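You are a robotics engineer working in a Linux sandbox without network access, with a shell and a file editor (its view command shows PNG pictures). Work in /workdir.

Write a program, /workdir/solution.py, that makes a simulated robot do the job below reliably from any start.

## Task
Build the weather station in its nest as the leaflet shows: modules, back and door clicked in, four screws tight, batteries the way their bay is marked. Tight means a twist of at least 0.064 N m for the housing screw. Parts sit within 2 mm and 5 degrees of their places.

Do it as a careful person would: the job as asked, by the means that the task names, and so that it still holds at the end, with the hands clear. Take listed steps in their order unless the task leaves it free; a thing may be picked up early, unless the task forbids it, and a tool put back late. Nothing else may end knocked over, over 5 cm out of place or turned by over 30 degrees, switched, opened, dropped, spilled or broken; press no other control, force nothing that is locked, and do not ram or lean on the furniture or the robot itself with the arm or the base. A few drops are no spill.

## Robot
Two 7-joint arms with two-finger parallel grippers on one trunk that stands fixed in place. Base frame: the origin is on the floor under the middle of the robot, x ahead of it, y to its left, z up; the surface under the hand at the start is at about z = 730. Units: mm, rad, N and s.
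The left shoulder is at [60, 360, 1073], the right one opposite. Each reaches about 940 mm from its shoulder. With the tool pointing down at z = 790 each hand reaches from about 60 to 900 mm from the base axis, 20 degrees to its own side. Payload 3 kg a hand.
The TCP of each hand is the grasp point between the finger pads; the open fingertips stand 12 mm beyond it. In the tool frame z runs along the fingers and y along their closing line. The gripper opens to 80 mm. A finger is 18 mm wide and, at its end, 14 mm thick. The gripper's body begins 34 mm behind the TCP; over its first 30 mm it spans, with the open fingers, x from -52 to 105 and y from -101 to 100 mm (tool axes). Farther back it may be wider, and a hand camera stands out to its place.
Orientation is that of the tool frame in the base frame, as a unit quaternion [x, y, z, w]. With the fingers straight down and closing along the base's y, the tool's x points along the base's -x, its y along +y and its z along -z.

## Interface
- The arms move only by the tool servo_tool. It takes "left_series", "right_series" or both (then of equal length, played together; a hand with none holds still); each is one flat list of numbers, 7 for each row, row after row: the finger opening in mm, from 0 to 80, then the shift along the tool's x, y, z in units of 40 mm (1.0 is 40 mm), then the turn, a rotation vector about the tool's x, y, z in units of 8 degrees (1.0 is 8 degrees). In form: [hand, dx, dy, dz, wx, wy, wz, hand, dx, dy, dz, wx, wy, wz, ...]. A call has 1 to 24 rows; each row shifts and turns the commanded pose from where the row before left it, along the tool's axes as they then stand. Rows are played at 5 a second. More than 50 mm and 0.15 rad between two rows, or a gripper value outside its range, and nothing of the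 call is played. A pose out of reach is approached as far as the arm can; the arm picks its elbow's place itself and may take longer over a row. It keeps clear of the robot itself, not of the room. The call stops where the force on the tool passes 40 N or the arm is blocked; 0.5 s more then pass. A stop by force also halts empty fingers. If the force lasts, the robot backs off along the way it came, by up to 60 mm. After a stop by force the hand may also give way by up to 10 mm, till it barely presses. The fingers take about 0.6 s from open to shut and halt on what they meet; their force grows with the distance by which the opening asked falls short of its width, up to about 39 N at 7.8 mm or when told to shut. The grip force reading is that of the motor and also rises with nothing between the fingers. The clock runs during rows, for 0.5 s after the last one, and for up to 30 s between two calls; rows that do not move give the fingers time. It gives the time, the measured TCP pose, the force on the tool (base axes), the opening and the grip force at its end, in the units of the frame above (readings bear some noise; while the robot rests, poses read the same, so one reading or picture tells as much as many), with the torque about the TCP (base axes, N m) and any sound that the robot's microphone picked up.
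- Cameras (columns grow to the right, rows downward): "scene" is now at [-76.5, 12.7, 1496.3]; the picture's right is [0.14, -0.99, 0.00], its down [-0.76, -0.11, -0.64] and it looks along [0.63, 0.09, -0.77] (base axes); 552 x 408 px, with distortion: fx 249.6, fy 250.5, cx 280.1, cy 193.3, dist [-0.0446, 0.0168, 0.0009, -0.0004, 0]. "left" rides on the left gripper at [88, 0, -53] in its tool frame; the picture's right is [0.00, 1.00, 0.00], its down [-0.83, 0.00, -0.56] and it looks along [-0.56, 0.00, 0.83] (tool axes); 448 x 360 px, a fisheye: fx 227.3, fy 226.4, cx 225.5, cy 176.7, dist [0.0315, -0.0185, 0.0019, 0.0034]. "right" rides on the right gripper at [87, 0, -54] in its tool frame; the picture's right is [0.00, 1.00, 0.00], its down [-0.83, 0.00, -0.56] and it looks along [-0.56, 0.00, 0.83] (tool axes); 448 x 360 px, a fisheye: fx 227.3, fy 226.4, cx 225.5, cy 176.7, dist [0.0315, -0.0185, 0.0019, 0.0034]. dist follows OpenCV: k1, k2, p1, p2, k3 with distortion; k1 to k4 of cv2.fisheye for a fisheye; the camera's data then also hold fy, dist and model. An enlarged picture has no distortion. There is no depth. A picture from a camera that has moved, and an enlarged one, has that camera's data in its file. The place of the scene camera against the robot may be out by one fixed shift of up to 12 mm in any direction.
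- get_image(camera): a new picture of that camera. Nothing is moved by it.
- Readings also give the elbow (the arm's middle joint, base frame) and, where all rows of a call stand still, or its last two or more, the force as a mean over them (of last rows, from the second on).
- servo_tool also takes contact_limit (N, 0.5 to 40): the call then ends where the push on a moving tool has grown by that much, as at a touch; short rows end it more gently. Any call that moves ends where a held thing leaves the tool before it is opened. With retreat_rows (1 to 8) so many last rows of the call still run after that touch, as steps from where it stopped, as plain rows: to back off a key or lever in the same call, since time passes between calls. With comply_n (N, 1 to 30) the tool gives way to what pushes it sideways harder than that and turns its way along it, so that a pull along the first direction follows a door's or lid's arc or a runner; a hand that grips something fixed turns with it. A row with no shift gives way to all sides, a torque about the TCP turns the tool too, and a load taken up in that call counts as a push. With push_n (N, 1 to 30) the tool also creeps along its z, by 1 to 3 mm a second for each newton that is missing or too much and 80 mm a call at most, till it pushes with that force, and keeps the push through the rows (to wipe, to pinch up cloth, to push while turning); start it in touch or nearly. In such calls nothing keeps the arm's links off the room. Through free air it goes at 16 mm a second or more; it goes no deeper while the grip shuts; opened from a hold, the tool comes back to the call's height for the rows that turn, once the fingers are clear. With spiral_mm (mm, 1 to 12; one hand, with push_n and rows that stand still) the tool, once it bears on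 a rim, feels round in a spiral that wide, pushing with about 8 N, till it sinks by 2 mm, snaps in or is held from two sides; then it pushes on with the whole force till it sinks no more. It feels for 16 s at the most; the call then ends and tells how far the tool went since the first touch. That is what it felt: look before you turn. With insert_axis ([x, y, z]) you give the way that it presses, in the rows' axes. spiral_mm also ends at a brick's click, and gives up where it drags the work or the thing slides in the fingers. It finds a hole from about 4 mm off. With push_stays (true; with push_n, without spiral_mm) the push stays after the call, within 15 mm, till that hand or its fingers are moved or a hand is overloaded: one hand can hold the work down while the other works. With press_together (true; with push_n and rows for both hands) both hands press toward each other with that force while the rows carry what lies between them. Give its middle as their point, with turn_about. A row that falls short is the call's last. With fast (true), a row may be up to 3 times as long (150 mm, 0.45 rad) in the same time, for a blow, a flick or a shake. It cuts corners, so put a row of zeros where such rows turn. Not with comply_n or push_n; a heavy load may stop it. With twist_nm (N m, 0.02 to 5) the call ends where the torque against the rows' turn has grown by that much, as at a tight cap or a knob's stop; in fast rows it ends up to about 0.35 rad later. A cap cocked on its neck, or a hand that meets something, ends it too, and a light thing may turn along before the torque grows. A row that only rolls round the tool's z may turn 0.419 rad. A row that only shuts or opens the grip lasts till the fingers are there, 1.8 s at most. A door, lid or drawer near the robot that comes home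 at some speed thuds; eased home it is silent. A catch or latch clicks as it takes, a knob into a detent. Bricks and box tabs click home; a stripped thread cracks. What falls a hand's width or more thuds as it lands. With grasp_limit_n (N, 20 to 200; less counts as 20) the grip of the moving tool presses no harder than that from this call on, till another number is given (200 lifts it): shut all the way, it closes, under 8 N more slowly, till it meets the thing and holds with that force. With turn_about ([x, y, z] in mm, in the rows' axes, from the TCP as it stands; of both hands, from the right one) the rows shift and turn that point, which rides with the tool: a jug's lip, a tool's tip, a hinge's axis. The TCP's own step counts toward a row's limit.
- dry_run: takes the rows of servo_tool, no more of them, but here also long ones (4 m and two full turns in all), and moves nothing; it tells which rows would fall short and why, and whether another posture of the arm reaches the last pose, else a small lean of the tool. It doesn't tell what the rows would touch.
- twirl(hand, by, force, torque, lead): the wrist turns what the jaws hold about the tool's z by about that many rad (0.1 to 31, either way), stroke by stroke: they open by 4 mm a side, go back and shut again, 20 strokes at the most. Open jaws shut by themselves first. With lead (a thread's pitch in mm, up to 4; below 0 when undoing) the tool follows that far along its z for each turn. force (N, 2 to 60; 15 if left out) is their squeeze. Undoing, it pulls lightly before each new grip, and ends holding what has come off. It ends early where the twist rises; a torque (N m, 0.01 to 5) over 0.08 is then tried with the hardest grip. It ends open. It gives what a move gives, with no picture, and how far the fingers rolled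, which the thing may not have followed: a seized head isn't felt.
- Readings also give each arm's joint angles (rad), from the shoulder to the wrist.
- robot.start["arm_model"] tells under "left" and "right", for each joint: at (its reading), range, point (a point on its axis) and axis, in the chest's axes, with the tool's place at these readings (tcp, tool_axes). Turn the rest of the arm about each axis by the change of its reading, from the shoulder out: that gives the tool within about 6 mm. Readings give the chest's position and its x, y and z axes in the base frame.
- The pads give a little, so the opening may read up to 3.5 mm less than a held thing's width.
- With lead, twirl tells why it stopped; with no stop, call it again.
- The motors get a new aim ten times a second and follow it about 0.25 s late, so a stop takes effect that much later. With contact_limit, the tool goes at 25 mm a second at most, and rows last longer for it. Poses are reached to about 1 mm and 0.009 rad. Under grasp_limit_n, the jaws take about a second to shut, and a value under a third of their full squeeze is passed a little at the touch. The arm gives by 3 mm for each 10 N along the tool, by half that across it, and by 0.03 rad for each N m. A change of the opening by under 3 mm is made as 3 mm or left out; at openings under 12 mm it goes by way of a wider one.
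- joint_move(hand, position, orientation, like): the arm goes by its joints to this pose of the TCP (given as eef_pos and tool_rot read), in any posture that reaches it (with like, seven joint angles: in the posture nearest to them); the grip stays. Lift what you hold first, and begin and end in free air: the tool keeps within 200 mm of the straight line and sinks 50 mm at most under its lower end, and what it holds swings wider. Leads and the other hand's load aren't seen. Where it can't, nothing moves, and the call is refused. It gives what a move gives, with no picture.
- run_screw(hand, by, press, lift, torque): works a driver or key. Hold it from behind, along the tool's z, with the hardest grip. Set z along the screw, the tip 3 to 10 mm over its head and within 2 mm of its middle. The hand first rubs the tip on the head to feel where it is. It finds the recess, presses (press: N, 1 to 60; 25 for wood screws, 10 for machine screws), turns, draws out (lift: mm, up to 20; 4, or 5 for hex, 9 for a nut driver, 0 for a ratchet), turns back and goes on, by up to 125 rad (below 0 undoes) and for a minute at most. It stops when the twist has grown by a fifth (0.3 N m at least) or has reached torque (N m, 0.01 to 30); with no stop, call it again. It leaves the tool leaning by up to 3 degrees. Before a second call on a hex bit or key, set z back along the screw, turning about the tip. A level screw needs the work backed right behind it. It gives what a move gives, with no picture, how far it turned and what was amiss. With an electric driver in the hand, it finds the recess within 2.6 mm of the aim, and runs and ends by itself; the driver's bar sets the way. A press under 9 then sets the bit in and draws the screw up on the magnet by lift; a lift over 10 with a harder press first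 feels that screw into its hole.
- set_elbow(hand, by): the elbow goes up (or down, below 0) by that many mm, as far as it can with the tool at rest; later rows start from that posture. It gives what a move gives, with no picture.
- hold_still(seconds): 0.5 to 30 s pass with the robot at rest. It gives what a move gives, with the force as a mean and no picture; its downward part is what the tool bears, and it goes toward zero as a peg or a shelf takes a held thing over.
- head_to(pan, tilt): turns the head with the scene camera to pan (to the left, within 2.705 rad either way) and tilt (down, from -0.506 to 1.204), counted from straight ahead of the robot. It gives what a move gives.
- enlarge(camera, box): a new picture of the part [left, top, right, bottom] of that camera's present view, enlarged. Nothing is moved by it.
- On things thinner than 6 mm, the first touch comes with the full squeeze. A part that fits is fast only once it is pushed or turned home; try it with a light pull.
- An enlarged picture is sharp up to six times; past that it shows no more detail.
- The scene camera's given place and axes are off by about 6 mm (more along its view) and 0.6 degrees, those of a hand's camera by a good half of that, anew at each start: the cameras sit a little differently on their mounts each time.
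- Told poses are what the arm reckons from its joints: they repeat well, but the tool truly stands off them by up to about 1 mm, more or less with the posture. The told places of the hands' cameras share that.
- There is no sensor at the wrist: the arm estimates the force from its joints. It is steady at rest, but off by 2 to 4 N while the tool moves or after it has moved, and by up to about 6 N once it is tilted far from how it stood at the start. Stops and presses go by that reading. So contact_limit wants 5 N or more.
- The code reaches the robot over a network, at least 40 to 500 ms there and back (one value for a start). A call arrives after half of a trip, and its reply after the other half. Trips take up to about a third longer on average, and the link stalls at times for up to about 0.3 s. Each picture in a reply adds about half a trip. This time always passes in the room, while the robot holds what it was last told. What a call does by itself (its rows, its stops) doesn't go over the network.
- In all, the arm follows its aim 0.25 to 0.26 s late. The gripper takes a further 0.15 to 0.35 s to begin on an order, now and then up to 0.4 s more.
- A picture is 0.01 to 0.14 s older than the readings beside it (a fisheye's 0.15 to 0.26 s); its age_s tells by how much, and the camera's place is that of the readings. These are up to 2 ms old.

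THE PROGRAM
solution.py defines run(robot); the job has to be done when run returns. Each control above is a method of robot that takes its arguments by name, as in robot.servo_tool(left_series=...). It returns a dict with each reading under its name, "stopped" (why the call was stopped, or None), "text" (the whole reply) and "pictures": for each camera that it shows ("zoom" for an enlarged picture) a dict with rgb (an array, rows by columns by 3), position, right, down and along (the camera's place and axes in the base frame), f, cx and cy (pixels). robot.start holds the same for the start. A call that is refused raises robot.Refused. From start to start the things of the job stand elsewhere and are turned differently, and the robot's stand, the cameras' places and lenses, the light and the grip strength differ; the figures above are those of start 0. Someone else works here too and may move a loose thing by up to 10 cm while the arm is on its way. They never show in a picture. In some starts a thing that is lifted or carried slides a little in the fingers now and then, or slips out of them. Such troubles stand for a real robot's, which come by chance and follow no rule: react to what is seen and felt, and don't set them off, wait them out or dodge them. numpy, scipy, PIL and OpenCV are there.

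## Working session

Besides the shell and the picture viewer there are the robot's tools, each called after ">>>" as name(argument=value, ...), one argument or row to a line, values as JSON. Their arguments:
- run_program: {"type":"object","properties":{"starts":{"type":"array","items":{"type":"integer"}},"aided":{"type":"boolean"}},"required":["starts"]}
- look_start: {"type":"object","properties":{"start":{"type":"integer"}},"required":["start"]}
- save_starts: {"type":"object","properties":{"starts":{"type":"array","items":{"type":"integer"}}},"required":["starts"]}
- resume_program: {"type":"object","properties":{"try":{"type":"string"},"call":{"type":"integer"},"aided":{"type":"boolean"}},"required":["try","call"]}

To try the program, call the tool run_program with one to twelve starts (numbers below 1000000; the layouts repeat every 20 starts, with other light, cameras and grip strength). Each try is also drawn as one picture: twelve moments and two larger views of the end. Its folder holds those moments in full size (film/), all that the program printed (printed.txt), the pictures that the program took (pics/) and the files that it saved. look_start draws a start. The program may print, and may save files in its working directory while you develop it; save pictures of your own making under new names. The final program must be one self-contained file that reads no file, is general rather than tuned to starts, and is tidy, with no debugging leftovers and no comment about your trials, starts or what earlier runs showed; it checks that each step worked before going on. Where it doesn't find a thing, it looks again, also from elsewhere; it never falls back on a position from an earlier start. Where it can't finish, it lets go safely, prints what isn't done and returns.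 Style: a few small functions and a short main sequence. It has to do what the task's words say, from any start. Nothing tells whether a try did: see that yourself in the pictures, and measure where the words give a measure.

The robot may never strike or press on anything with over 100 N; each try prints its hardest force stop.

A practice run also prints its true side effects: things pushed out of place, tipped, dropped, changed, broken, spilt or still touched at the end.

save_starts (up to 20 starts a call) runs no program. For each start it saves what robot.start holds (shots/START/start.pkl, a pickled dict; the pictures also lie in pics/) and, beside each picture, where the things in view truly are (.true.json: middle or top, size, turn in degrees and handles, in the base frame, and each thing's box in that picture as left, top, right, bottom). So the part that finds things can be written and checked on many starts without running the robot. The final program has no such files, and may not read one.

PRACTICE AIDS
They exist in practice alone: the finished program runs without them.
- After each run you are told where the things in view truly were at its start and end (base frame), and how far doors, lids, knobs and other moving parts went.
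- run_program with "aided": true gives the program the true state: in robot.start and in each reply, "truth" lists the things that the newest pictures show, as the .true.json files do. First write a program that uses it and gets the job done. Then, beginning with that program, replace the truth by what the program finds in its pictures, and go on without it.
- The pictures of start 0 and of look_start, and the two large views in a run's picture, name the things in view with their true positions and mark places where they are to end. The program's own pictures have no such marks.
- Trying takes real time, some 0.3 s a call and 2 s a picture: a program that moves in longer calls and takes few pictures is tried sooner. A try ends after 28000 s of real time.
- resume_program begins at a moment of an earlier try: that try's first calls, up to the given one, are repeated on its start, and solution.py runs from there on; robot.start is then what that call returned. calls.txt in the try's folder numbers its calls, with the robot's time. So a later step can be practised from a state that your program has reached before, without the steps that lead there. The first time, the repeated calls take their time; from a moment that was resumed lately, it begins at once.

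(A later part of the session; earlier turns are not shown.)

```bash
cd /workdir && ls && ls src dev && cat src/a_poses.py && cat src/b_shapes.py
```

```text
dev
pics
runs
shots
solution.py
src
start0
truth.txt
dev:
arm.py
c1.py
c2.py
cal.pkl
calib.py
data.py
gather.py
lay.py
lib0.py
m.png
m2.png
mech_lib.py
mont.py
o1.py
ortho.py
p1.py
p2.py
refine.py
show.py
t.py
v.py

src:
a_poses.py
b_shapes.py
c_vision.py
import itertools
from dataclasses import dataclass, field

import cv2
import numpy as np
from scipy.ndimage import gaussian_filter1d
from scipy.optimize import least_squares
from scipy.spatial.transform import Rotation

inv, norm = np.linalg.inv, np.linalg.norm


class Trouble(Exception):
    """A step did not work out."""


# ------------------------------------------------- poses: 4x4, in mm and degrees

def at(x=0.0, y=0.0, z=0.0):
    T = np.eye(4)
    T[:3, 3] = x, y, z
    return T


def turn(x=0.0, y=0.0, z=0.0):
    """A rotation, given by its rotation vector."""
    T = np.eye(4)
    T[:3, :3] = Rotation.from_rotvec([x, y, z], degrees=True).as_matrix()
    return T


def nudge(six):
    return at(*six[:3]) @ turn(*six[3:])


def rotvec(T):
    return Rotation.from_matrix(T[:3, :3]).as_rotvec(degrees=True)


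def apply(T, points):
    return np.asarray(points, float) @ T[:3, :3].T + T[:3, 3]


def wrap(angle, middle=0.0):
    return (angle - middle + 180) % 360 - 180 + middle


def lean_and_yaw(T):
    """Splits a rotation into a yaw and a following lean about a level axis."""
    axis = np.cross([0, 0, 1], T[:3, 2])
    lean = axis / (norm(axis) + 1e-9) * np.degrees(np.arctan2(norm(axis), T[2, 2]))
    rest = turn(*-lean) @ T
    return lean, np.degrees(np.arctan2(rest[1, 0], rest[0, 0]))


def hand_at(point, yaw):
    """The tool pointing down; at yaw 0 it closes along y, its camera toward the robot."""
    return at(*point) @ turn(z=yaw) @ DOWN


DOWN = turn(y=180)


# ------------------------------------------------- what things look like
# A shape is a list of convex solids of one colour each. Its frame is the station's (y along
# it toward the battery bay, z up), with the origin in the middle of its underside.

COLOURS = dict(black=(31, 31, 32), grey=(71, 67, 67), white=(179, 179, 179), steel=(120, 117, 114),
               brass=(136, 125, 94), copper=(149, 98, 51), orange=(130, 67, 32), red=(128, 45, 44),
               pink=(204, 141, 157), yellow=(200, 154, 66), green=(44, 78, 50), blue=(42, 57, 106),
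               mirror=(np.nan,) * 3)


@dataclass
class Solid:
    colour: str
    corners: np.ndarray


def prism(colour, outline, *levels):
    return Solid(colour, np.array([(x, y, z) for z in levels for x, y in outline], float))


def lathe(colour, *rings):
    """A round solid through rings of (radius, z)."""
    return Solid(colour, np.array([(x, y, z) for radius, z in rings for x, y in disc(radius)]))


def tin(outline, bottom, top):
    """A metal body: its sides mirror what is near, so only its top has a known look."""
    return [prism("mirror", outline, bottom, top), prism("steel", outline, top)]


def rect(width, length, x=0.0, y=0.0):
    return [(x + i * width / 2, y + j * length / 2) for i in (-1, 1) for j in (-1, 1)]


def disc(radius, x=0.0, y=0.0):
    return [(x + radius * np.cos(a), y + radius * np.sin(a)) for a in np.arange(24) * np.pi / 12]


def mirrored(half):
    return [(side * x, y) for x, y in half for side in (-1, 1)]


def socket(colour, width, length, y):
    """The four walls on the board round a module of this size."""
    walls = [rect(width + 4, 1.5, 0, y + side * (length / 2 + 1.25)) for side in (-1, 1)]
    walls += [rect(1.5, length + 4, side * (width / 2 + 1.25), y) for side in (-1, 1)]
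    return [prism(colour, wall, 1.6, 5.6) for wall in walls]


HOLES = [(-28, -96), (28, -96), (-18, 106), (18, 106)]
CASE = mirrored([(15, -117.5), (37.5, -113), (41.8, -107.7), (29, 111), (23, 117.2)])
PANEL = mirrored([(24.8, -77), (17.3, 77)])

FRONT = [prism("black", CASE, 0, 14)] + [prism("brass", disc(2.95, *hole), 32) for hole in HOLES]
NEST = [prism("white", rect(110, 258), -7, 0)] + FRONT
GLASS = [prism("black", PANEL, 0, 3), prism("pink", rect(42, 5.5, 0, -71.5), 3),
         prism("white", rect(14.6, 30, 0, -35), 3)]
BACKLIGHT = [prism("white", PANEL, 0, 3), prism("yellow", rect(43.4, 5.7, 0, -74.1), 3)]
SPEAKER = [prism("brass", disc(13), 0, 2.2), prism("steel", disc(7), 2.2, 13.4),
           prism("steel", disc(7), 13.4), prism("black", disc(5.2), 13.4)]
BOARD = [prism("green", rect(55, 146), 0, 1.6), prism("black", rect(12, 12, 0, 55), 1.6, 3),
         *socket("white", 14, 14, -55.8), *socket("white", 30, 18, -27.9), *socket("black", 40, 12, 1),
         prism("steel", rect(18, 18, 0, 26), 1.6, 12)]
PRESSURE = [prism("black", rect(14, 14), 0, 7.7), prism("red", rect(14, 14), 7.7, 9.3),
            prism("steel", disc(3), 9.3, 12.3)]
RADIO = [prism("black", rect(30, 18), 0, 7.4), prism("blue", rect(30, 18), 7.4, 9),
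         prism("steel", rect(11, 11, -6), 9, 12), prism("copper", rect(5, 15, 10.5), 9, 13)]
KEYS = [prism("orange", rect(40, 12), 0, 13)] + [prism("orange", rect(7, 7, x), 13, 21) for x in (-15, -5, 5, 15)]
BACK = [prism("grey", CASE, 0, 24), prism("white", rect(34, 50, 0, -52.3), 24),
        prism("black", rect(38.8, 59.7, 0, 66.7), 24)] + [prism("black", disc(2.3, *hole), 24) for hole in HOLES]
SCREW = [prism("steel", disc(2), 0, 11.5), prism("steel", disc(3.5), 11.5, 16)]
BATTERY = [prism("black", disc(7.1), -25, 9), prism("copper", disc(7.1), 9, 24), prism("steel", disc(2.7), 24, 25)]
DOOR = [prism("grey", rect(37.5, 58.5), 0, 2.3)]
PADS = [Solid("black", np.array([(9, y, z) for y in (-8, 8) for z in (-5, 11.5)])),
        prism("black", rect(18, 14), -5)]


def fingers(opening):
    """What the hand itself hides from its camera, in the tool frame."""
    pads = [rect(19, 16, 0, side * (opening / 2 + 7.5)) for side in (-1, 1)]
    arms = [rect(24, 36, 0, side * (opening / 2 + 23)) for side in (-1, 1)]
    return ([prism("black", pad, -8, 12.5) for pad in pads] + [prism("steel", arm, -34, -6) for arm in arms]
            + [prism("steel", rect(40, 200), -40, -33)])
```

```bash
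cd /workdir && cat src/c_vision.py
```

```text
# ------------------------------------------------- seeing

def tones(rgb):
    """Log brightness and two colour contrasts, which a change of light alters little."""
    r, g, b = np.moveaxis(np.log(np.asarray(rgb, np.float32) / 255 + 0.1), -1, 0)
    return np.stack([(r + g + b) / 3, r - g, (r + g) / 2 - b], -1)


def likeness(image, colour):
    tone = tones(COLOURS[colour])
    spread = np.array([0.4, 0.13, 0.13]) + 0.2 * norm(tone[1:])
    return np.exp(-0.5 * (((image - tone) / spread) ** 2).sum(-1)).astype(np.float32)


class View:
    """A pinhole picture with the pose of its camera; what can't be seen in it is NaN."""

    def __init__(self, image, camera, f, centre):
        self.image, self.camera, self.f, self.centre = image, camera, f, np.array(centre)

    def project(self, points, camera=None):
        seen = apply(inv(self.camera if camera is None else camera), points)
        return seen[..., :2] / np.maximum(seen[..., 2:], 5) * self.f + self.centre

    def sample(self, pixels):
        return cv2.remap(self.image, pixels.astype(np.float32), None, cv2.INTER_LINEAR, borderValue=(np.nan,) * 3)

    def draw(self, shape, pose):
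        """Gives for each pixel the index of the solid in it (or -1), and the solids' outlines from far to near."""
        level = apply(inv(pose), self.camera[:3, 3])[2]
        away = [max(solid.corners[:, 2].min() - level, level - solid.corners[:, 2].max()) for solid in shape]
        index, outlines = np.full(self.image.shape[:2], -1, np.int16), {}
        for k in np.argsort(np.negative(away), kind="stable"):
            pixels = self.project(apply(pose, shape[k].corners)).astype(np.float32)
            hull = cv2.convexHull(pixels, returnPoints=False)[:, 0]
            cv2.fillConvexPoly(index, np.rint(pixels[hull] * 16).astype(np.int32), int(k), shift=4)
            outlines[k] = shape[k].corners[hull]
        return index, outlines

    def hide(self, shape, pose):
        hidden = (self.draw(shape, pose)[0] >= 0).astype(np.uint8)
        self.image[cv2.dilate(hidden, np.ones((5, 5))) > 0] = np.nan

    def from_above(self, middle, half, grain):
        """The view redrawn true to scale (grain in mm a pixel) for the level square round middle."""
        n = int(half / grain)
        offsets = np.arange(-n, n + 1) * grain
        grid = np.dstack(np.meshgrid(offsets, -offsets) + (np.zeros((2 * n + 1,) * 2),)) + middle
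        dx, dy, height = self.camera[:3, 3] - middle
        camera = at(*self.camera[:3, 3]) @ turn(x=180)
        return View(self.sample(self.project(grid)), camera, height / grain, (n + dx / grain, n - dy / grain))


def extent(shape):
    """The middle of a shape and its radius about it."""
    corners = np.vstack([solid.corners for solid in shape])
    middle = (corners.min(0) + corners.max(0)) / 2
    return middle, norm(corners - middle, axis=1).max()


def stencils(view, shape, pose):
    """For each colour of the shape: weights that compare where it should be with where it shouldn't."""
    index = view.draw(shape, pose)[0]
    ring = cv2.dilate((index >= 0).astype(np.uint8), np.ones((7, 7))) > 0
    masks = {solid.colour: np.isin(index, [k for k, other in enumerate(shape) if other.colour == solid.colour])
             for solid in shape if solid.colour != "mirror"}
    total = sum(mask.sum() ** 0.3 for mask in masks.values())
    return {colour: np.float32((mask / mask.sum() - (ring & ~mask) / (ring & ~mask).sum()) * mask.sum() ** 0.3 / total)
            for colour, mask in masks.items() if mask.any()}


def search(view, shape, poses, reach):
    """Slides the shape level by up to reach from each of the poses; gives (score, pose) of the best places."""
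    middle, radius = extent(shape)
    spot, grain = apply(poses[0], middle), radius / 22
    small, large = view.from_above(spot, 26 * grain, grain), view.from_above(spot, reach + 26 * grain, grain)
    like = {solid.colour: np.nan_to_num(likeness(large.image, solid.colour)) for solid in shape}
    scores = np.array([sum(cv2.matchTemplate(like[colour], stencil, cv2.TM_CCORR)
                           for colour, stencil in stencils(small, shape, pose).items()) for pose in poses])
    best, half = scores.max(0), len(scores[0]) // 2
    rows, columns = np.nonzero((best == cv2.dilate(best, np.ones((31, 31)))) & (best > 0.1))
    return [(best[r, c], at((c - half) * grain, (half - r) * grain) @ poses[scores[:, r, c].argmax()])
            for r, c in zip(rows, columns)]


def outline_points(view, shape, pose):
    """Points on the visible outlines, with their outward normals and the tones expected on either side."""
    index, outlines = view.draw(shape, pose)
    points, normals, owners = [], [], []
    for k, corners in outlines.items():
        if shape[k].colour != "mirror":
            loop = np.vstack([corners, corners[:1]])
            steps = np.diff(view.project(apply(pose, loop)), axis=0)
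            way = np.r_[0, np.cumsum(norm(steps, axis=1))]
            marks = np.arange(2, way[-1], 4)
            along = steps[np.searchsorted(way, marks) - 1]
            points.append(np.stack([np.interp(marks, way, axis) for axis in loop.T], 1))
            normals.append(along[:, ::-1] * [1, -1] / norm(along, axis=1, keepdims=True))
            owners += [k] * len(marks)
    points, normals, owners = np.vstack(points), np.vstack(normals), np.array(owners, int)
    pixels = view.project(apply(pose, points))
    inside, outside = (index[tuple(np.clip(np.rint(pixels + s * normals), 0, np.array(index.shape[::-1]) - 1)
                                   .astype(int).T[::-1])] for s in (-1.5, 2))
    order = np.r_[np.argsort(list(outlines)), -1]
    tone = np.vstack([tones([COLOURS[solid.colour] for solid in shape]), [np.nan] * 3])
    keep = (inside == owners) & (order[outside] < order[owners]) & (tone[outside] != tone[owners]).any(1)
    return points[keep], normals[keep], tone[owners][keep], tone[outside][keep]


@dataclass
class Edges:
    """Points of a shape, and the lines in a picture on which they were found."""
    view: View
    points: np.ndarray
    normals: np.ndarray
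    found: np.ndarray
    grain: float
    sought: int

    def misfit(self, pose, camera=None):
        return ((self.view.project(apply(pose, self.points), camera) - self.found) * self.normals).sum(1) * self.grain


def find_edges(view, shape, pose, reach):
    """Looks up to reach mm to either side of the shape's outlines for the step in tone that belongs there."""
    points, normals, inside, outside = outline_points(view, shape, pose)
    if not len(points):
        return Edges(view, points, normals, normals, 1.0, 0)
    grain = np.median(apply(inv(view.camera) @ pose, points)[:, 2]) / view.f
    span = int(min(reach / grain, 40)) + 4
    across, pixels = np.arange(-span, span + 1), view.project(apply(pose, points))
    lines = pixels[:, None] + across[:, None] * normals[:, None]
    profiles = sum(view.sample(lines + s * normals[:, None, ::-1] * [1, -1]) for s in (-1.3, 0, 1.3)) / 3
    seen = np.isfinite(profiles[:, span - 3:span + 4]).all((1, 2))
    contrast = np.where(np.isnan(outside), profiles[:, -3:].mean(1), outside) - inside
    contrast /= norm(contrast, axis=1, keepdims=True) + 1e-6
    slope = np.nan_to_num((gaussian_filter1d(profiles, 1, axis=1, order=1, truncate=2.5) * contrast[:, None]).sum(2))
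    left, mid, right = slope[:, :-2], slope[:, 1:-1], slope[:, 2:]
    merit = (mid > left) * (mid >= right) * (mid > 0.02) * np.sqrt(abs(mid)) * np.exp(-(across[1:-1] / span) ** 2)
    rows = np.nonzero(seen & (merit.max(1) > 0))[0]
    peak = rows, merit[rows].argmax(1)
    offset = across[1:-1][peak[1]] + (right - left)[peak] / (4 * mid - 2 * left - 2 * right)[peak]
    return Edges(view, points[rows], normals[rows], pixels[rows] + offset[:, None] * normals[rows], grain, seen.sum())


def weighed(misfit, reach):
    """Misfits scaled so that stray ones count little, and a picture as much as twelve good to 0.15 mm."""
    return misfit / np.sqrt(1 + (4 * misfit / reach) ** 2) / 0.15 * np.sqrt(12 / max(len(misfit), 50))


def fit(views, shape, guess, freedom, reaches=(3, 2, 1.2, 0.8, 0.8)):
    """The pose whose outlines suit the views best, and the share of them that is really seen there.

    freedom tells how far the guess may be out in base x, y, z and about them."""
    pivot = at(*apply(guess, extent(shape)[0]))
    six = np.zeros(6)

    def posed(six):
        return pivot @ nudge(six) @ inv(pivot) @ guess

    for reach in reaches:
        edges = [find_edges(view, shape, posed(six), reach) for view in views]
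        six = least_squares(lambda six: np.hstack([weighed(e.misfit(posed(six)), reach) for e in edges]
                                                  + [six / freedom]), six, max_nfev=8).x
    hits = sum((abs(e.misfit(posed(six))) < 0.25 + e.grain / 2).sum() for e in edges)
    return posed(six), hits / max(sum(e.sought for e in edges), 20)


def calibrate(sights, station):
    """The correction to a hand camera's told pose, and the station's pose.

    Each sight is a view of the nest, or one of the closed pads with the tool's pose."""
    told = [view.camera for view, _ in sights]
    freedom = np.array([4, 4, 4, 0.4, 0.4, 0.4, 20, 20, 5, 0.3, 0.3, 10])
    twelve = np.zeros(12)
    _, seen, tool, camera = max((score, pose, tool, view.camera) for view, tool in sights if tool is not None
                                for score, pose in search(view, PADS, [tool], 14))
    twelve[:3] = (tool - seen)[:3, 3] @ camera[:3, :3]

    def poses(twelve):
        return [station @ nudge(twelve[6:]) if tool is None else tool for _, tool in sights]

    def misfits(twelve):
        return np.hstack([weighed(e.misfit(pose, camera @ nudge(twelve[:6])), reach)
                          for e, pose, camera in zip(edges, poses(twelve), told)] + [twelve / freedom])

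    for reach in (8, 8, 5, 3, 2, 1.2, 0.8, 0.8):
        for (view, _), camera in zip(sights, told):
            view.camera = camera @ nudge(twelve[:6])
        edges = [find_edges(view, NEST if tool is None else PADS, pose, reach)
                 for (view, tool), pose in zip(sights, poses(twelve))]
        twelve = least_squares(misfits, twelve, max_nfev=8).x
    return nudge(twelve[:6]), station @ nudge(twelve[6:])


def camera_of(picture):
    camera = at(*picture["position"])
    camera[:3, :3] = Rotation.from_matrix(np.c_[picture["right"], picture["down"], picture["along"]]).as_matrix()
    return camera


def view_of(picture, camera):
    return View(tones(picture["rgb"]), camera, picture["f"], (picture["cx"], picture["cy"]))
```

```bash
cd /workdir && cat dev/arm.py && cat dev/mech_lib.py && cat dev/v.py && cat dev/data.py
```

```text
import cv2
import numpy as np
from scipy.optimize import least_squares
from scipy.spatial.transform import Rotation as Rot

inv, norm = np.linalg.inv, np.linalg.norm


class Trouble(Exception):
    """A step did not work out."""


# ---------------------------------------------------------------- poses (4x4)

def at(x=0.0, y=0.0, z=0.0):
    T = np.eye(4)
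    T[:3, 3] = x, y, z
    return T


def turn(x=0.0, y=0.0, z=0.0):
    """Rotation given as a rotation vector in degrees."""
    T = np.eye(4)
    T[:3, :3] = Rot.from_rotvec([x, y, z], degrees=True).as_matrix()
    return T


def rotvec(T):
    return Rot.from_matrix(T[:3, :3]).as_rotvec(degrees=True)


def apply(T, points):
    return np.asarray(points, float) @ T[:3, :3].T + T[:3, 3]


def wrap(angle, middle=0.0):
    return (angle - middle + 180) % 360 - 180 + middle


def lean_and_yaw(T):
    """Splits a rotation into a yaw and a following lean about a level axis."""
    axis = np.cross([0, 0, 1], T[:3, 2])
    lean = axis / (norm(axis) + 1e-9) * np.degrees(np.arctan2(norm(axis), T[2, 2]))
    rest = turn(*-lean) @ T
    return lean, np.degrees(np.arctan2(rest[1, 0], rest[0, 0]))


DOWN = turn(y=180)
TIP = 12.0


class Arm:
    def __init__(self, robot, name):
        self.robot, self.name = robot, name
        self.side = 1 if name == "left" else -1
        self.shoulder = np.array([60, 360 * self.side, 1073.0])
        self.read(robot.start)
        self.aim, self.jaws = self.pose, 80.0
        self.yaw = self.winding(self.pose)

    def read(self, reply):
        self.reply = reply
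        self.pose = at(*reply[self.name + "_eef_pos"])
        self.pose[:3, :3] = Rot.from_quat(reply[self.name + "_tool_rot"]).as_matrix()
        self.width = reply[self.name + "_opening"]
        self.force = np.array(reply[self.name + "_contact_force"])
        return reply

    def mid_yaw(self, T):
        dx, dy, _ = T[:3, 3] - self.shoulder
        return np.degrees(np.arctan2(dy, dx)) - 45 * self.side

    def winding(self, T):
        return wrap(lean_and_yaw(T @ DOWN)[1], self.mid_yaw(T))

    def stretch(self, T):
        d = apply(T, [0, 0, -207]) - self.shoulder
        along = d @ T[:3, 2]
        return np.hypot(along, norm(d - along * T[:3, 2]) - 88)

    def reaches(self, T):
        return self.stretch(T) < 705 and abs(self.winding(T) - self.mid_yaw(T)) < 148

    def play(self, rows, **options):
        series = [float(v) for row in rows for v in (self.jaws, *row)]
        return self.read(self.robot.servo_tool(**{self.name + "_series": series}, **options))

    def resync(self):
        self.aim = self.pose
        self.yaw = wrap(lean_and_yaw(self.pose @ DOWN)[1], self.yaw)

    def rows_to(self, T, step):
        lean0, lean1 = lean_and_yaw(self.aim @ DOWN)[0], lean_and_yaw(T @ DOWN)[0]
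        p0, p1, yaw1 = self.aim[:3, 3], T[:3, 3], self.winding(T)
        n = int(max(norm(p1 - p0) / step, (norm(lean1 - lean0) + abs(yaw1 - self.yaw)) / 8.3)) + 1
        path = [at(*p0 + t * (p1 - p0)) @ turn(*lean0 + t * (lean1 - lean0))
                @ turn(z=self.yaw + t * (yaw1 - self.yaw)) @ DOWN for t in np.linspace(0, 1, n + 1)]
        steps = [inv(a) @ b for a, b in zip(path, path[1:])]
        self.aim, self.yaw = T, yaw1
        return [np.r_[s[:3, 3] / 40, rotvec(s) / 8] for s in steps]

    def move(self, *poses, step=45.0, settle=2):
        rows = [row for T in poses for row in self.rows_to(T, step)] + [np.zeros(6)] * settle
        for k in range(0, len(rows), 24):
            if self.play(rows[k:k + 24])["stopped"]:
                self.resync()
                raise Trouble(self.reply["stopped"])
        error = inv(self.aim) @ self.pose
        if norm(error[:3, 3]) > 4 or norm(rotvec(error)) > 2:
            self.resync()
            raise Trouble(f"the {self.name} hand fell short of its aim")

    def touch(self, T, step=0.8, limit=5):
        rows = self.rows_to(T, step)
        for k in range(0, len(rows), 24):
            if self.play(rows[k:k + 24], contact_limit=limit)["stopped"]:
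                self.resync()
                return True
        return False

    def grip(self, jaws, **options):
        self.jaws = jaws
        return self.play([np.zeros(6)], **options)
np.set_printoptions(precision=1,suppress=True,linewidth=170)
def zoom(H,pt,half):
    c=np.array([87,0,-54]); d=apply(inv(H.pose),pt)-c
    x,y,z=d@[0,1,0],d@[-.828,0,-.56],d@[-.56,0,.828]
    r=np.hypot(x,y)+1e-9; th=np.arctan2(r,z); th=th*(1+.0315*th**2-.0185*th**4)
    u,v=225.5+227.3*th*x/r,176.7+226.4*th*y/r
    h=227*np.arctan(half/np.linalg.norm(d))
    b=[int(max(0,u-h)),int(max(0,v-h)),int(min(448,u+h)),int(min(360,v+h))]
    return H.robot.enlarge(camera=H.name,box=b)
def P(x,y,z,yaw): return at(x,y,z)@turn(z=yaw)@DOWN
def say(H,tag):
    t=H.reply['text']
    extra=[l for l in t.split('\n') if not l.startswith(('left_','right_','time','chest','head')) and 'joints allow' not in l]
    print(tag,H.pose[:3,3],'w',H.width,'F',H.force,'g',H.reply[H.name+'_gripper_force'],'|',' '.join(extra).replace('the commanded pose now lies on the row\'s line, as far along as the tool got','')[:500])
def tr(r,*names):
    for t in r.get('truth',[]):
        if any(n in t['name'] for n in names): print('     T',t['name'],t['centre'],t.get('yaw'),t.get('tilt'))
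def pick(H,x,y,tip,yaw,w,**k):
    H.jaws=w; H.move(P(x,y,840,yaw),P(x,y,tip+12+15,yaw)); H.move(P(x,y,tip+12,yaw),step=8); H.grip(0,**k); say(H,'grip'); H.move(P(x,y,840,yaw),step=30)
    zoom(H,H.pose[:3,3]-[0,0,10],40)
def press(H,n=25,rows=8,**k):
    H.play([np.zeros(6)]*rows,push_n=n,**k); say(H,'press')
def up(H,d):
    n=int(d/30)+1
    H.play([np.r_[0,0,-d/40/n,0,0,0]]*n+[np.zeros(6)]*2); say(H,'up %g'%d); H.resync()
import sys; sys.path.insert(0,'/workdir/dev')
from data import *
for f in ('a_poses','b_shapes','c_vision'): exec(compile(open(f'/workdir/src/{f}.py').read(),f,'exec'))
np.set_printoptions(precision=2,suppress=True,linewidth=170)
def rgb_of(view):
    L,a,b=np.moveaxis(np.nan_to_num(view.image,nan=-1),-1,0); rg=L+b/3
    return np.clip((np.exp(np.dstack([rg-b,rg-a/2,rg+a/2]))-.1)*255,0,255).astype(np.uint8)
def overlay(view,shape,pose,reach=.8,size=448,gamma=.7,text=''):
    im=(255*(rgb_of(view)/255.)**gamma).astype(np.uint8); k=size/im.shape[0]; im=cv2.resize(im,None,fx=k,fy=k,interpolation=cv2.INTER_CUBIC)
    pts=outline_points(view,shape,pose)[0]
    for u in view.project(apply(pose,pts)): cv2.circle(im,tuple(np.int32(((u+.5)*k-.5)*16)),10,(0,0,255),-1,cv2.LINE_AA,4)
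    e=find_edges(view,shape,pose,reach)
    for u in e.found: cv2.circle(im,tuple(np.int32(((u+.5)*k-.5)*16)),8,(0,255,0),-1,cv2.LINE_AA,4)
    cv2.putText(im,text,(3,14),0,.45,(0,0,0),3); cv2.putText(im,text,(3,14),0,.45,(255,255,255),1)
    return im
def sheet(ims,cols,out='/workdir/dev/m.png'):
    h=max(i.shape[0] for i in ims); w=max(i.shape[1] for i in ims)
    ims=[np.pad(i,((0,h-i.shape[0]),(0,w-i.shape[1]),(0,0))) for i in ims]
    ims+= [ims[0]*0]*(-len(ims)%cols)
    cv2.imwrite(out,np.vstack([np.hstack(ims[i:i+cols]) for i in range(0,len(ims),cols)]))
def mk(e,D=np.eye(4),hide=True):
    v=view_of(e['pic'],camera_of(e['pic'])@D)
    if hide: v.hide(fingers(e['w']),e['pose'])
    return v
def padview(e):
    return view_of(e['pic'],inv(e['pose'])@camera_of(e['pic']))
import pickle,glob
STARTS=[0,1,2,4,5,6,8,11,13,18]
def get(s): return pickle.load(open(f'/workdir/runs/008_start{s}/log.pkl','rb'))
```

```bash
cd /workdir && cat dev/c2.py && cat dev/p1.py && cat dev/gather.py && cat dev/lay.py && cat runs/020_start0/solution.py | tail -60 && cat solution.py | tail -40; ls runs
```

```text
from refine import *
import v as V
def make(d):
    case=mirrored([(d['x%d'%i],d['y%d'%i]) for i in range(6)])
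    holes=[(-d['hx0'],d['hy0']),(d['hx0'],d['hy0']),(-d['hx1'],d['hy1']),(d['hx1'],d['hy1'])]
    front=[prism('black',case,d['zb'],d['zt'])]+[prism('brass',disc(d['r'],*h),d['zi']) for h in holes]
    return dict(N=[prism('white',rect(d['pw'],d['pl']),d['pz'],0)]+front,
      P=[Solid('black',np.array([(9,y,z) for y in (-d['fy'],d['fy']) for z in (d['fz0'],d['fz1'])])),prism('black',rect(9+d['bx'],2*d['by'],(9-d['bx'])/2),d['fz0'])])
d=dict(pw=110,pl=258,pz=-7,zb=1,zt=14,r=2.95,zi=32,hx0=28,hy0=-96,hx1=18,hy1=106,fy=8,fz0=-5,fz1=11.5,bx=9,by=7)
for i,(x,y) in enumerate([(10,-117.3),(36,-113),(41.8,-107),(29.3,109),(27.5,114.5),(22,117.2)]): d['x%d'%i]=x; d['y%d'%i]=y
d0=dict(d); sig=dict.fromkeys(d,2.)
SETS=[]
for s in STARTS:
    N,LOG,TR=get(s)
    for h in ('left','right'): SETS.append((s,h,N,[e for e in LOG if e['tag'] in('nest','pad') and e['hand']==h]))
for it in range(5):
    S=make(d); V.NEST,V.PADS=S['N'],S['P']; items=[]; ims=[]; CAL={}
    for s,h,N,E in SETS:
        sights=[(mk(e,hide=e['tag']=='nest'),None if e['tag']=='nest' else e['pose']) for e in E]
        D,T=calibrate(sights,at(*N)); obs=[]; CAL[s,h]=D
        reach=(2,1.5,1,.8,.8)[it]
        for v,tool in sights:
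            e=find_edges(v,S['N' if tool is None else 'P'],T if tool is None else tool,reach)
            obs.append((e,'N' if tool is None else 'P',(lambda x,v=v,tool=tool,T=T:(T@nudge(x[6:]) if tool is None else tool,v.camera@nudge(x[:6])))))
        items.append((obs,[4,4,4,.4,.4,.4,20,20,1,.3,.3,10]))
        if it==4:
            print(s,h[0],D[:3,3],rotvec(D),T[:3,3]-N,rotvec(T),' '.join('%.2f'%((abs(e.misfit(*f(np.zeros(12))))<.25+e.grain/2).sum()/e.sought) for e,_,f in obs))
            if (s,h) in ((0,'left'),(5,'right')): ims+=[overlay(v,S['N' if t is None else 'P'],T if t is None else t) for v,t in sights[1:]]
    d,sd,m=step(make,d,sig,items,reach,d0); print(it,'med %.3f'%m)
print(' '.join('%s=%.2f(%.2f)'%(k,d[k],sd[k]) for k in d)); sheet(ims,3); pickle.dump(CAL,open('cal.pkl','wb'))
from refine import *
import time,collections
CAL=pickle.load(open('cal.pkl','rb'))
LIE=at(z=7.1)@turn(x=90); SL=at(z=1.6)@turn(x=80)
PARTS={'display glass':(GLASS,[np.eye(4)],360,4),'backlight panel':(BACKLIGHT,[np.eye(4)],360,4),'speaker':(SPEAKER,[np.eye(4)],10,10),'main board':(BOARD,[np.eye(4)],360,4),
 'key block':(KEYS,[np.eye(4)],180,10),'radio module':(RADIO,[np.eye(4)],360,10),'pressure module':(PRESSURE,[np.eye(4),at(y=5,z=7)@turn(x=90)],360,10),'station back housing':(BACK,[np.eye(4)],360,4),
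 'housing screw':(SCREW,[at(y=8)@SL,np.eye(4)],360,10),'battery door':(DOOR,[np.eye(4)],180,5),'black and copper battery':(BATTERY,[LIE],360,10)}
def cases(name):
    for s in STARTS:
        N,LOG,TR=get(s)
        for i,e in enumerate(LOG):
            if e['tag']=='hover' and e['truth']['name']==name and (s,e['hand']) not in ((4,'right'),(6,'right')):
                E=[e]+[x for x in LOG[i+1:i+2] if x['tag']=='near']
                yield s,e['truth'],[mk(x,CAL[s,x['hand']]) for x in E]
def solve(name,t,V,shape=None):
    sh,rests,period,st=PARTS[name]; sh=shape or sh
    c=np.array(t['centre']); z=t['foot_top_z'][0]+2
    res=[]
    for r in rests:
        res+=search(V[0],sh,[at(c[0],c[1],z)@turn(z=y)@r for y in range(0,period,st)],12)
    if not res: return 0,None,0
    sc,T=max(res,key=lambda x:x[0])
    T,q=fit(V,sh,T,np.array([5,5,3,2,2,8]))
    return sc,T,q
if __name__=='__main__':
    ims=[]; col=collections.defaultdict(list)
    for name in PARTS:
        out=[];t0=time.time();n=0
        for s,t,V in cases(name):
            sc,T,q=solve(name,t,V); sh=PARTS[name][0]
            if T is None: out.append('%d:none'%s); continue
            d=apply(T,extent(sh)[0])-t['centre']
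            out.append('%d:%.2f/%.2f'%(s,sc,q)+('!' if norm(d[:2])>3 else ''))
            if q>.5:
              for v in V:
                idx=v.draw(sh,T)[0]
                for k,so in enumerate(sh):
                    m=cv2.erode((idx==k).astype(np.uint8),np.ones((3,3)))>0; px=v.image[m]; px=px[np.isfinite(px[:,0])]
                    if len(px)>10: col[name,so.colour].append(np.median(px,0))
            if n==0: ims.append(overlay(V[-1],sh,T,size=336))
            n+=1
        print(name,' '.join(out[:12]),'%.2fs'%((time.time()-t0)/max(n,1)))
    for k,v in col.items(): print(k[0][:12],k[1],np.median(v,0),np.std(v,0),'nom',tones(COLOURS[k[1]]))
    sheet(ims,4)
import pickle
LOG=[]
def zoom(H,pt,half,tag,truth=None):
    c=np.array([87,0,-54]); d=apply(inv(H.pose),pt)-c
    x,y,z=d@[0,1,0],d@[-.828,0,-.56],d@[-.56,0,.828]
    r=np.hypot(x,y)+1e-9; th=np.arctan2(r,z); th=th*(1+.0315*th**2-.0185*th**4)
    u,v=225.5+227.3*th*x/r,176.7+226.4*th*y/r
    h=227*np.arctan(half/np.linalg.norm(d))
    b=[int(max(0,u-h)),int(max(0,v-h)),int(min(448,u+h)),int(min(360,v+h))]
    r=H.robot.enlarge(camera=H.name,box=b)
    LOG.append(dict(tag=tag,hand=H.name,pic=r['pictures']['zoom'],pose=H.pose,w=H.width,truth=truth,box=b))
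    return r
def run(robot):
    L,A=Arm(robot,'left'),Arm(robot,'right')
    tr=list(robot.start['truth'])
    g=[t for t in tr if t['name']=='display glass'][0]['centre']
    N=np.array([g[0]+102,g[1]-275,745.])
    def go(H,p,yaw=0):
        for lean in (0,5,10,15,20,25):
            d=(np.array(p)-H.shoulder)*[1,1,0]; d/=norm(d)
            T=at(*p)@turn(*np.cross(d,[0,0,1])*lean)@turn(z=yaw)@DOWN
            if H.stretch(T)<700: break
        try: H.move(T)
        except Trouble as e: print('trouble',e,p,H.stretch(T),H.reply['text'][-300:])
    for H in (L,A): zoom(H,apply(H.pose,[-30,0,250]),420,'start')
    for H,O,sg in ((L,A,1),(A,L,-1)):
        go(O,[400,-sg*450,1000])
        for yaw,dz,dx in ((0,220,0),(0,100,-20),(-sg*80,150,0)):
            go(H,N+[dx,sg*20,dz],yaw)
            zoom(H,N+[0,0,20],135,'nest')
        go(H,N+[-60,0,110]); H.grip(0); H.move(H.aim)
        zoom(H,apply(H.pose,[0,0,2]),20,'pad'); H.grip(80)
        for c in ([[0,290],[-100,0]] if sg>0 else [[0,-290],[0,-50]]):
            go(H,N+[c[0],c[1],230 if c[0]==0 else 120]); r=zoom(H,N+[*c,0],260 if c[0]==0 else 170,'survey'); tr+=r.get('truth',[])
        done=[]
        for t in tr:
            left=t['name'] in('display glass','backlight panel','station back housing','housing screw')
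            if left!=(sg>0) or any(w in t['name'] for w in('rest','rack','cradle','driver','front','nest','kit','leaflet')): continue
            if any(norm(np.array(t['centre'])-c)<3 for c in done) or t['name'] not in ('display glass','backlight panel','station back housing','housing screw','speaker','main board','key block','radio module','pressure module','battery door','black and copper battery'): continue
            c=np.array(t['centre']); done.append(c); half=norm(t['size'])/2
            go(H,c+[0,0,120]); zoom(H,c,half+20,'hover',t)
            if c[0]<N[0]+110:
                go(H,c+[0,0,45]); zoom(H,c,half+8,'near',t); go(H,c+[0,0,90])
    pickle.dump((N,LOG,tr),open('log.pkl','wb'))
import json,glob,numpy as np,collections
def things(s):
    out={}
    for f in glob.glob(f'/workdir/shots/{s}/pics/*.true.json'):
        d=json.load(open(f)); d=d if isinstance(d,list) else d.get('things',d)
        for t in d: out[(t['name'],tuple(t['centre']))]=t
    return list(out.values())
if __name__=='__main__':
    R=collections.defaultdict(list)
    for s in range(20):
        T=things(s); n=[t for t in T if t['name'] in ('assembly nest','station front housing')]; n=n[0]['centre'] if n else None
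        if n is None: print('none',s); continue
        for t in T: R[t['name']].append([t['centre'][0]-n[0],t['centre'][1]-n[1],t['centre'][2],t['yaw'],*t['size']])
    np.set_printoptions(precision=0,suppress=True,linewidth=170)
    for k,v in R.items():
        v=np.array(v); print(k,len(v),v[:,:4].min(0),v[:,:4].max(0),v[0,4:])
        return [np.r_[s[:3, 3] / 40, rotvec(s) / 8] for s in steps]

    def move(self, *poses, step=45.0, settle=2):
        rows = [row for T in poses for row in self.rows_to(T, step)] + [np.zeros(6)] * settle
        for k in range(0, len(rows), 24):
            if self.play(rows[k:k + 24])["stopped"]:
                self.resync()
                raise Trouble(self.reply["stopped"])
        error = inv(self.aim) @ self.pose
        if norm(error[:3, 3]) > 4 or norm(rotvec(error)) > 2:
            self.resync()
            raise Trouble(f"the {self.name} hand fell short of its aim")

    def touch(self, T, step=0.8, limit=5):
        rows = self.rows_to(T, step)
        for k in range(0, len(rows), 24):
            if self.play(rows[k:k + 24], contact_limit=limit)["stopped"]:
                self.resync()
                return True
        return False

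    def grip(self, jaws, **options):
        self.jaws = jaws
        return self.play([np.zeros(6)], **options)
np.set_printoptions(precision=1,suppress=True,linewidth=170)
def zoom(H,pt,half):
    c=np.array([87,0,-54]); d=apply(inv(H.pose),pt)-c
    x,y,z=d@[0,1,0],d@[-.828,0,-.56],d@[-.56,0,.828]
    r=np.hypot(x,y)+1e-9; th=np.arctan2(r,z); th=th*(1+.0315*th**2-.0185*th**4)
    u,v=225.5+227.3*th*x/r,176.7+226.4*th*y/r
    h=227*np.arctan(half/np.linalg.norm(d))
    b=[int(max(0,u-h)),int(max(0,v-h)),int(min(448,u+h)),int(min(360,v+h))]
    return H.robot.enlarge(camera=H.name,box=b)
def P(x,y,z,yaw): return at(x,y,z)@turn(z=yaw)@DOWN
def say(H,tag):
    t=H.reply['text']
    extra=[l for l in t.split('\n') if not l.startswith(('left_','right_','time','chest','head')) and 'joints allow' not in l]
    print(tag,H.pose[:3,3],'w',H.width,'F',H.force,'g',H.reply[H.name+'_gripper_force'],'|',' '.join(extra).replace('the commanded pose now lies on the row\'s line, as far along as the tool got','')[:500])
def tr(r,*names):
    for t in r.get('truth',[]):
        if any(n in t['name'] for n in names): print('     T',t['name'],t['centre'],t.get('yaw'),t.get('tilt'))
def pick(H,x,y,tip,yaw,w,**k):
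    H.jaws=w; H.move(P(x,y,840,yaw),P(x,y,tip+12+15,yaw)); H.move(P(x,y,tip+12,yaw),step=8); H.grip(0,**k); say(H,'grip'); H.move(P(x,y,840,yaw),step=30)
    zoom(H,H.pose[:3,3]-[0,0,10],40)
def press(H,n=25,rows=8,**k):
    H.play([np.zeros(6)]*rows,push_n=n,**k); say(H,'press')
def up(H,d):
    n=int(d/30)+1
    H.play([np.r_[0,0,-d/40/n,0,0,0]]*n+[np.zeros(6)]*2); say(H,'up %g'%d); H.resync()
def trs(r):
    for t in r['truth']:
        if t['name']=='housing screw' and t['centre'][2]>760: print('    T',t['centre'],t['yaw'],t['tilt'])
def run(robot):
    L,R=Arm(robot,'left'),Arm(robot,'right')
    X,Y=567,75
    x,y=X-18,Y+106
    L.jaws=13
    L.play([np.r_[0,0,2.5/40,0,0,0],np.zeros(6),np.zeros(6)]); say(L,'down')
    for k in range(2):
        L.read(robot.twirl(hand='left',by=12,force=20,torque=.08,lead=.7)); say(L,'twirl'); print(L.reply['left_wrist_torque'],L.reply['time']); trs(zoom(L,[x,y,785],20))
def run(robot):
    r=robot.head_to(pan=0,tilt=.8); print(list(r)[-4:], r['pictures'].keys())
    r=robot.get_image(camera='scene'); T=r['truth']
    n=[t for t in T if 'glass' in t['name']][0]['centre']; n=[n[0]+102,n[1]-275]
    print(n,[(t['name'],t['centre'][0]-n[0],t['centre'][1]-n[1],t['size'],t['yaw'],t['tilt'],t['foot_top_z']) for t in T if t['size'][2]>35 and abs(t['centre'][1]-n[1])<750])
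    r=robot.enlarge(camera='scene',box=[180,60,400,180]); print(r['pictures']['zoom']['rgb'].shape)
002_start1
003_start0
004_start0
005_start0
006_start0
007_start0
007_start21
007_start42
007_start63
008_start0
008_start1
008_start11
008_start13
008_start18
008_start2
008_start4
008_start5
008_start6
008_start8
009_start0
010_start0
011_start0
012_start0
013_start0
014_start0
015_start0
016_start0
017_start0
018_start0
019_start0
020_start0
021_start0
022_start0
023_start0
024_start0
024_start1
024_start11
024_start2
024_start4
024_start5
024_start6
024_start8
025_start0
026_start0
027_start0
028_start0
029_start0
030_start0
031_start0
032_start0
033_start0
034_start0
035_start0
036_start0
037_start0
038_start0
039_start0
040_start0
041_start4
```

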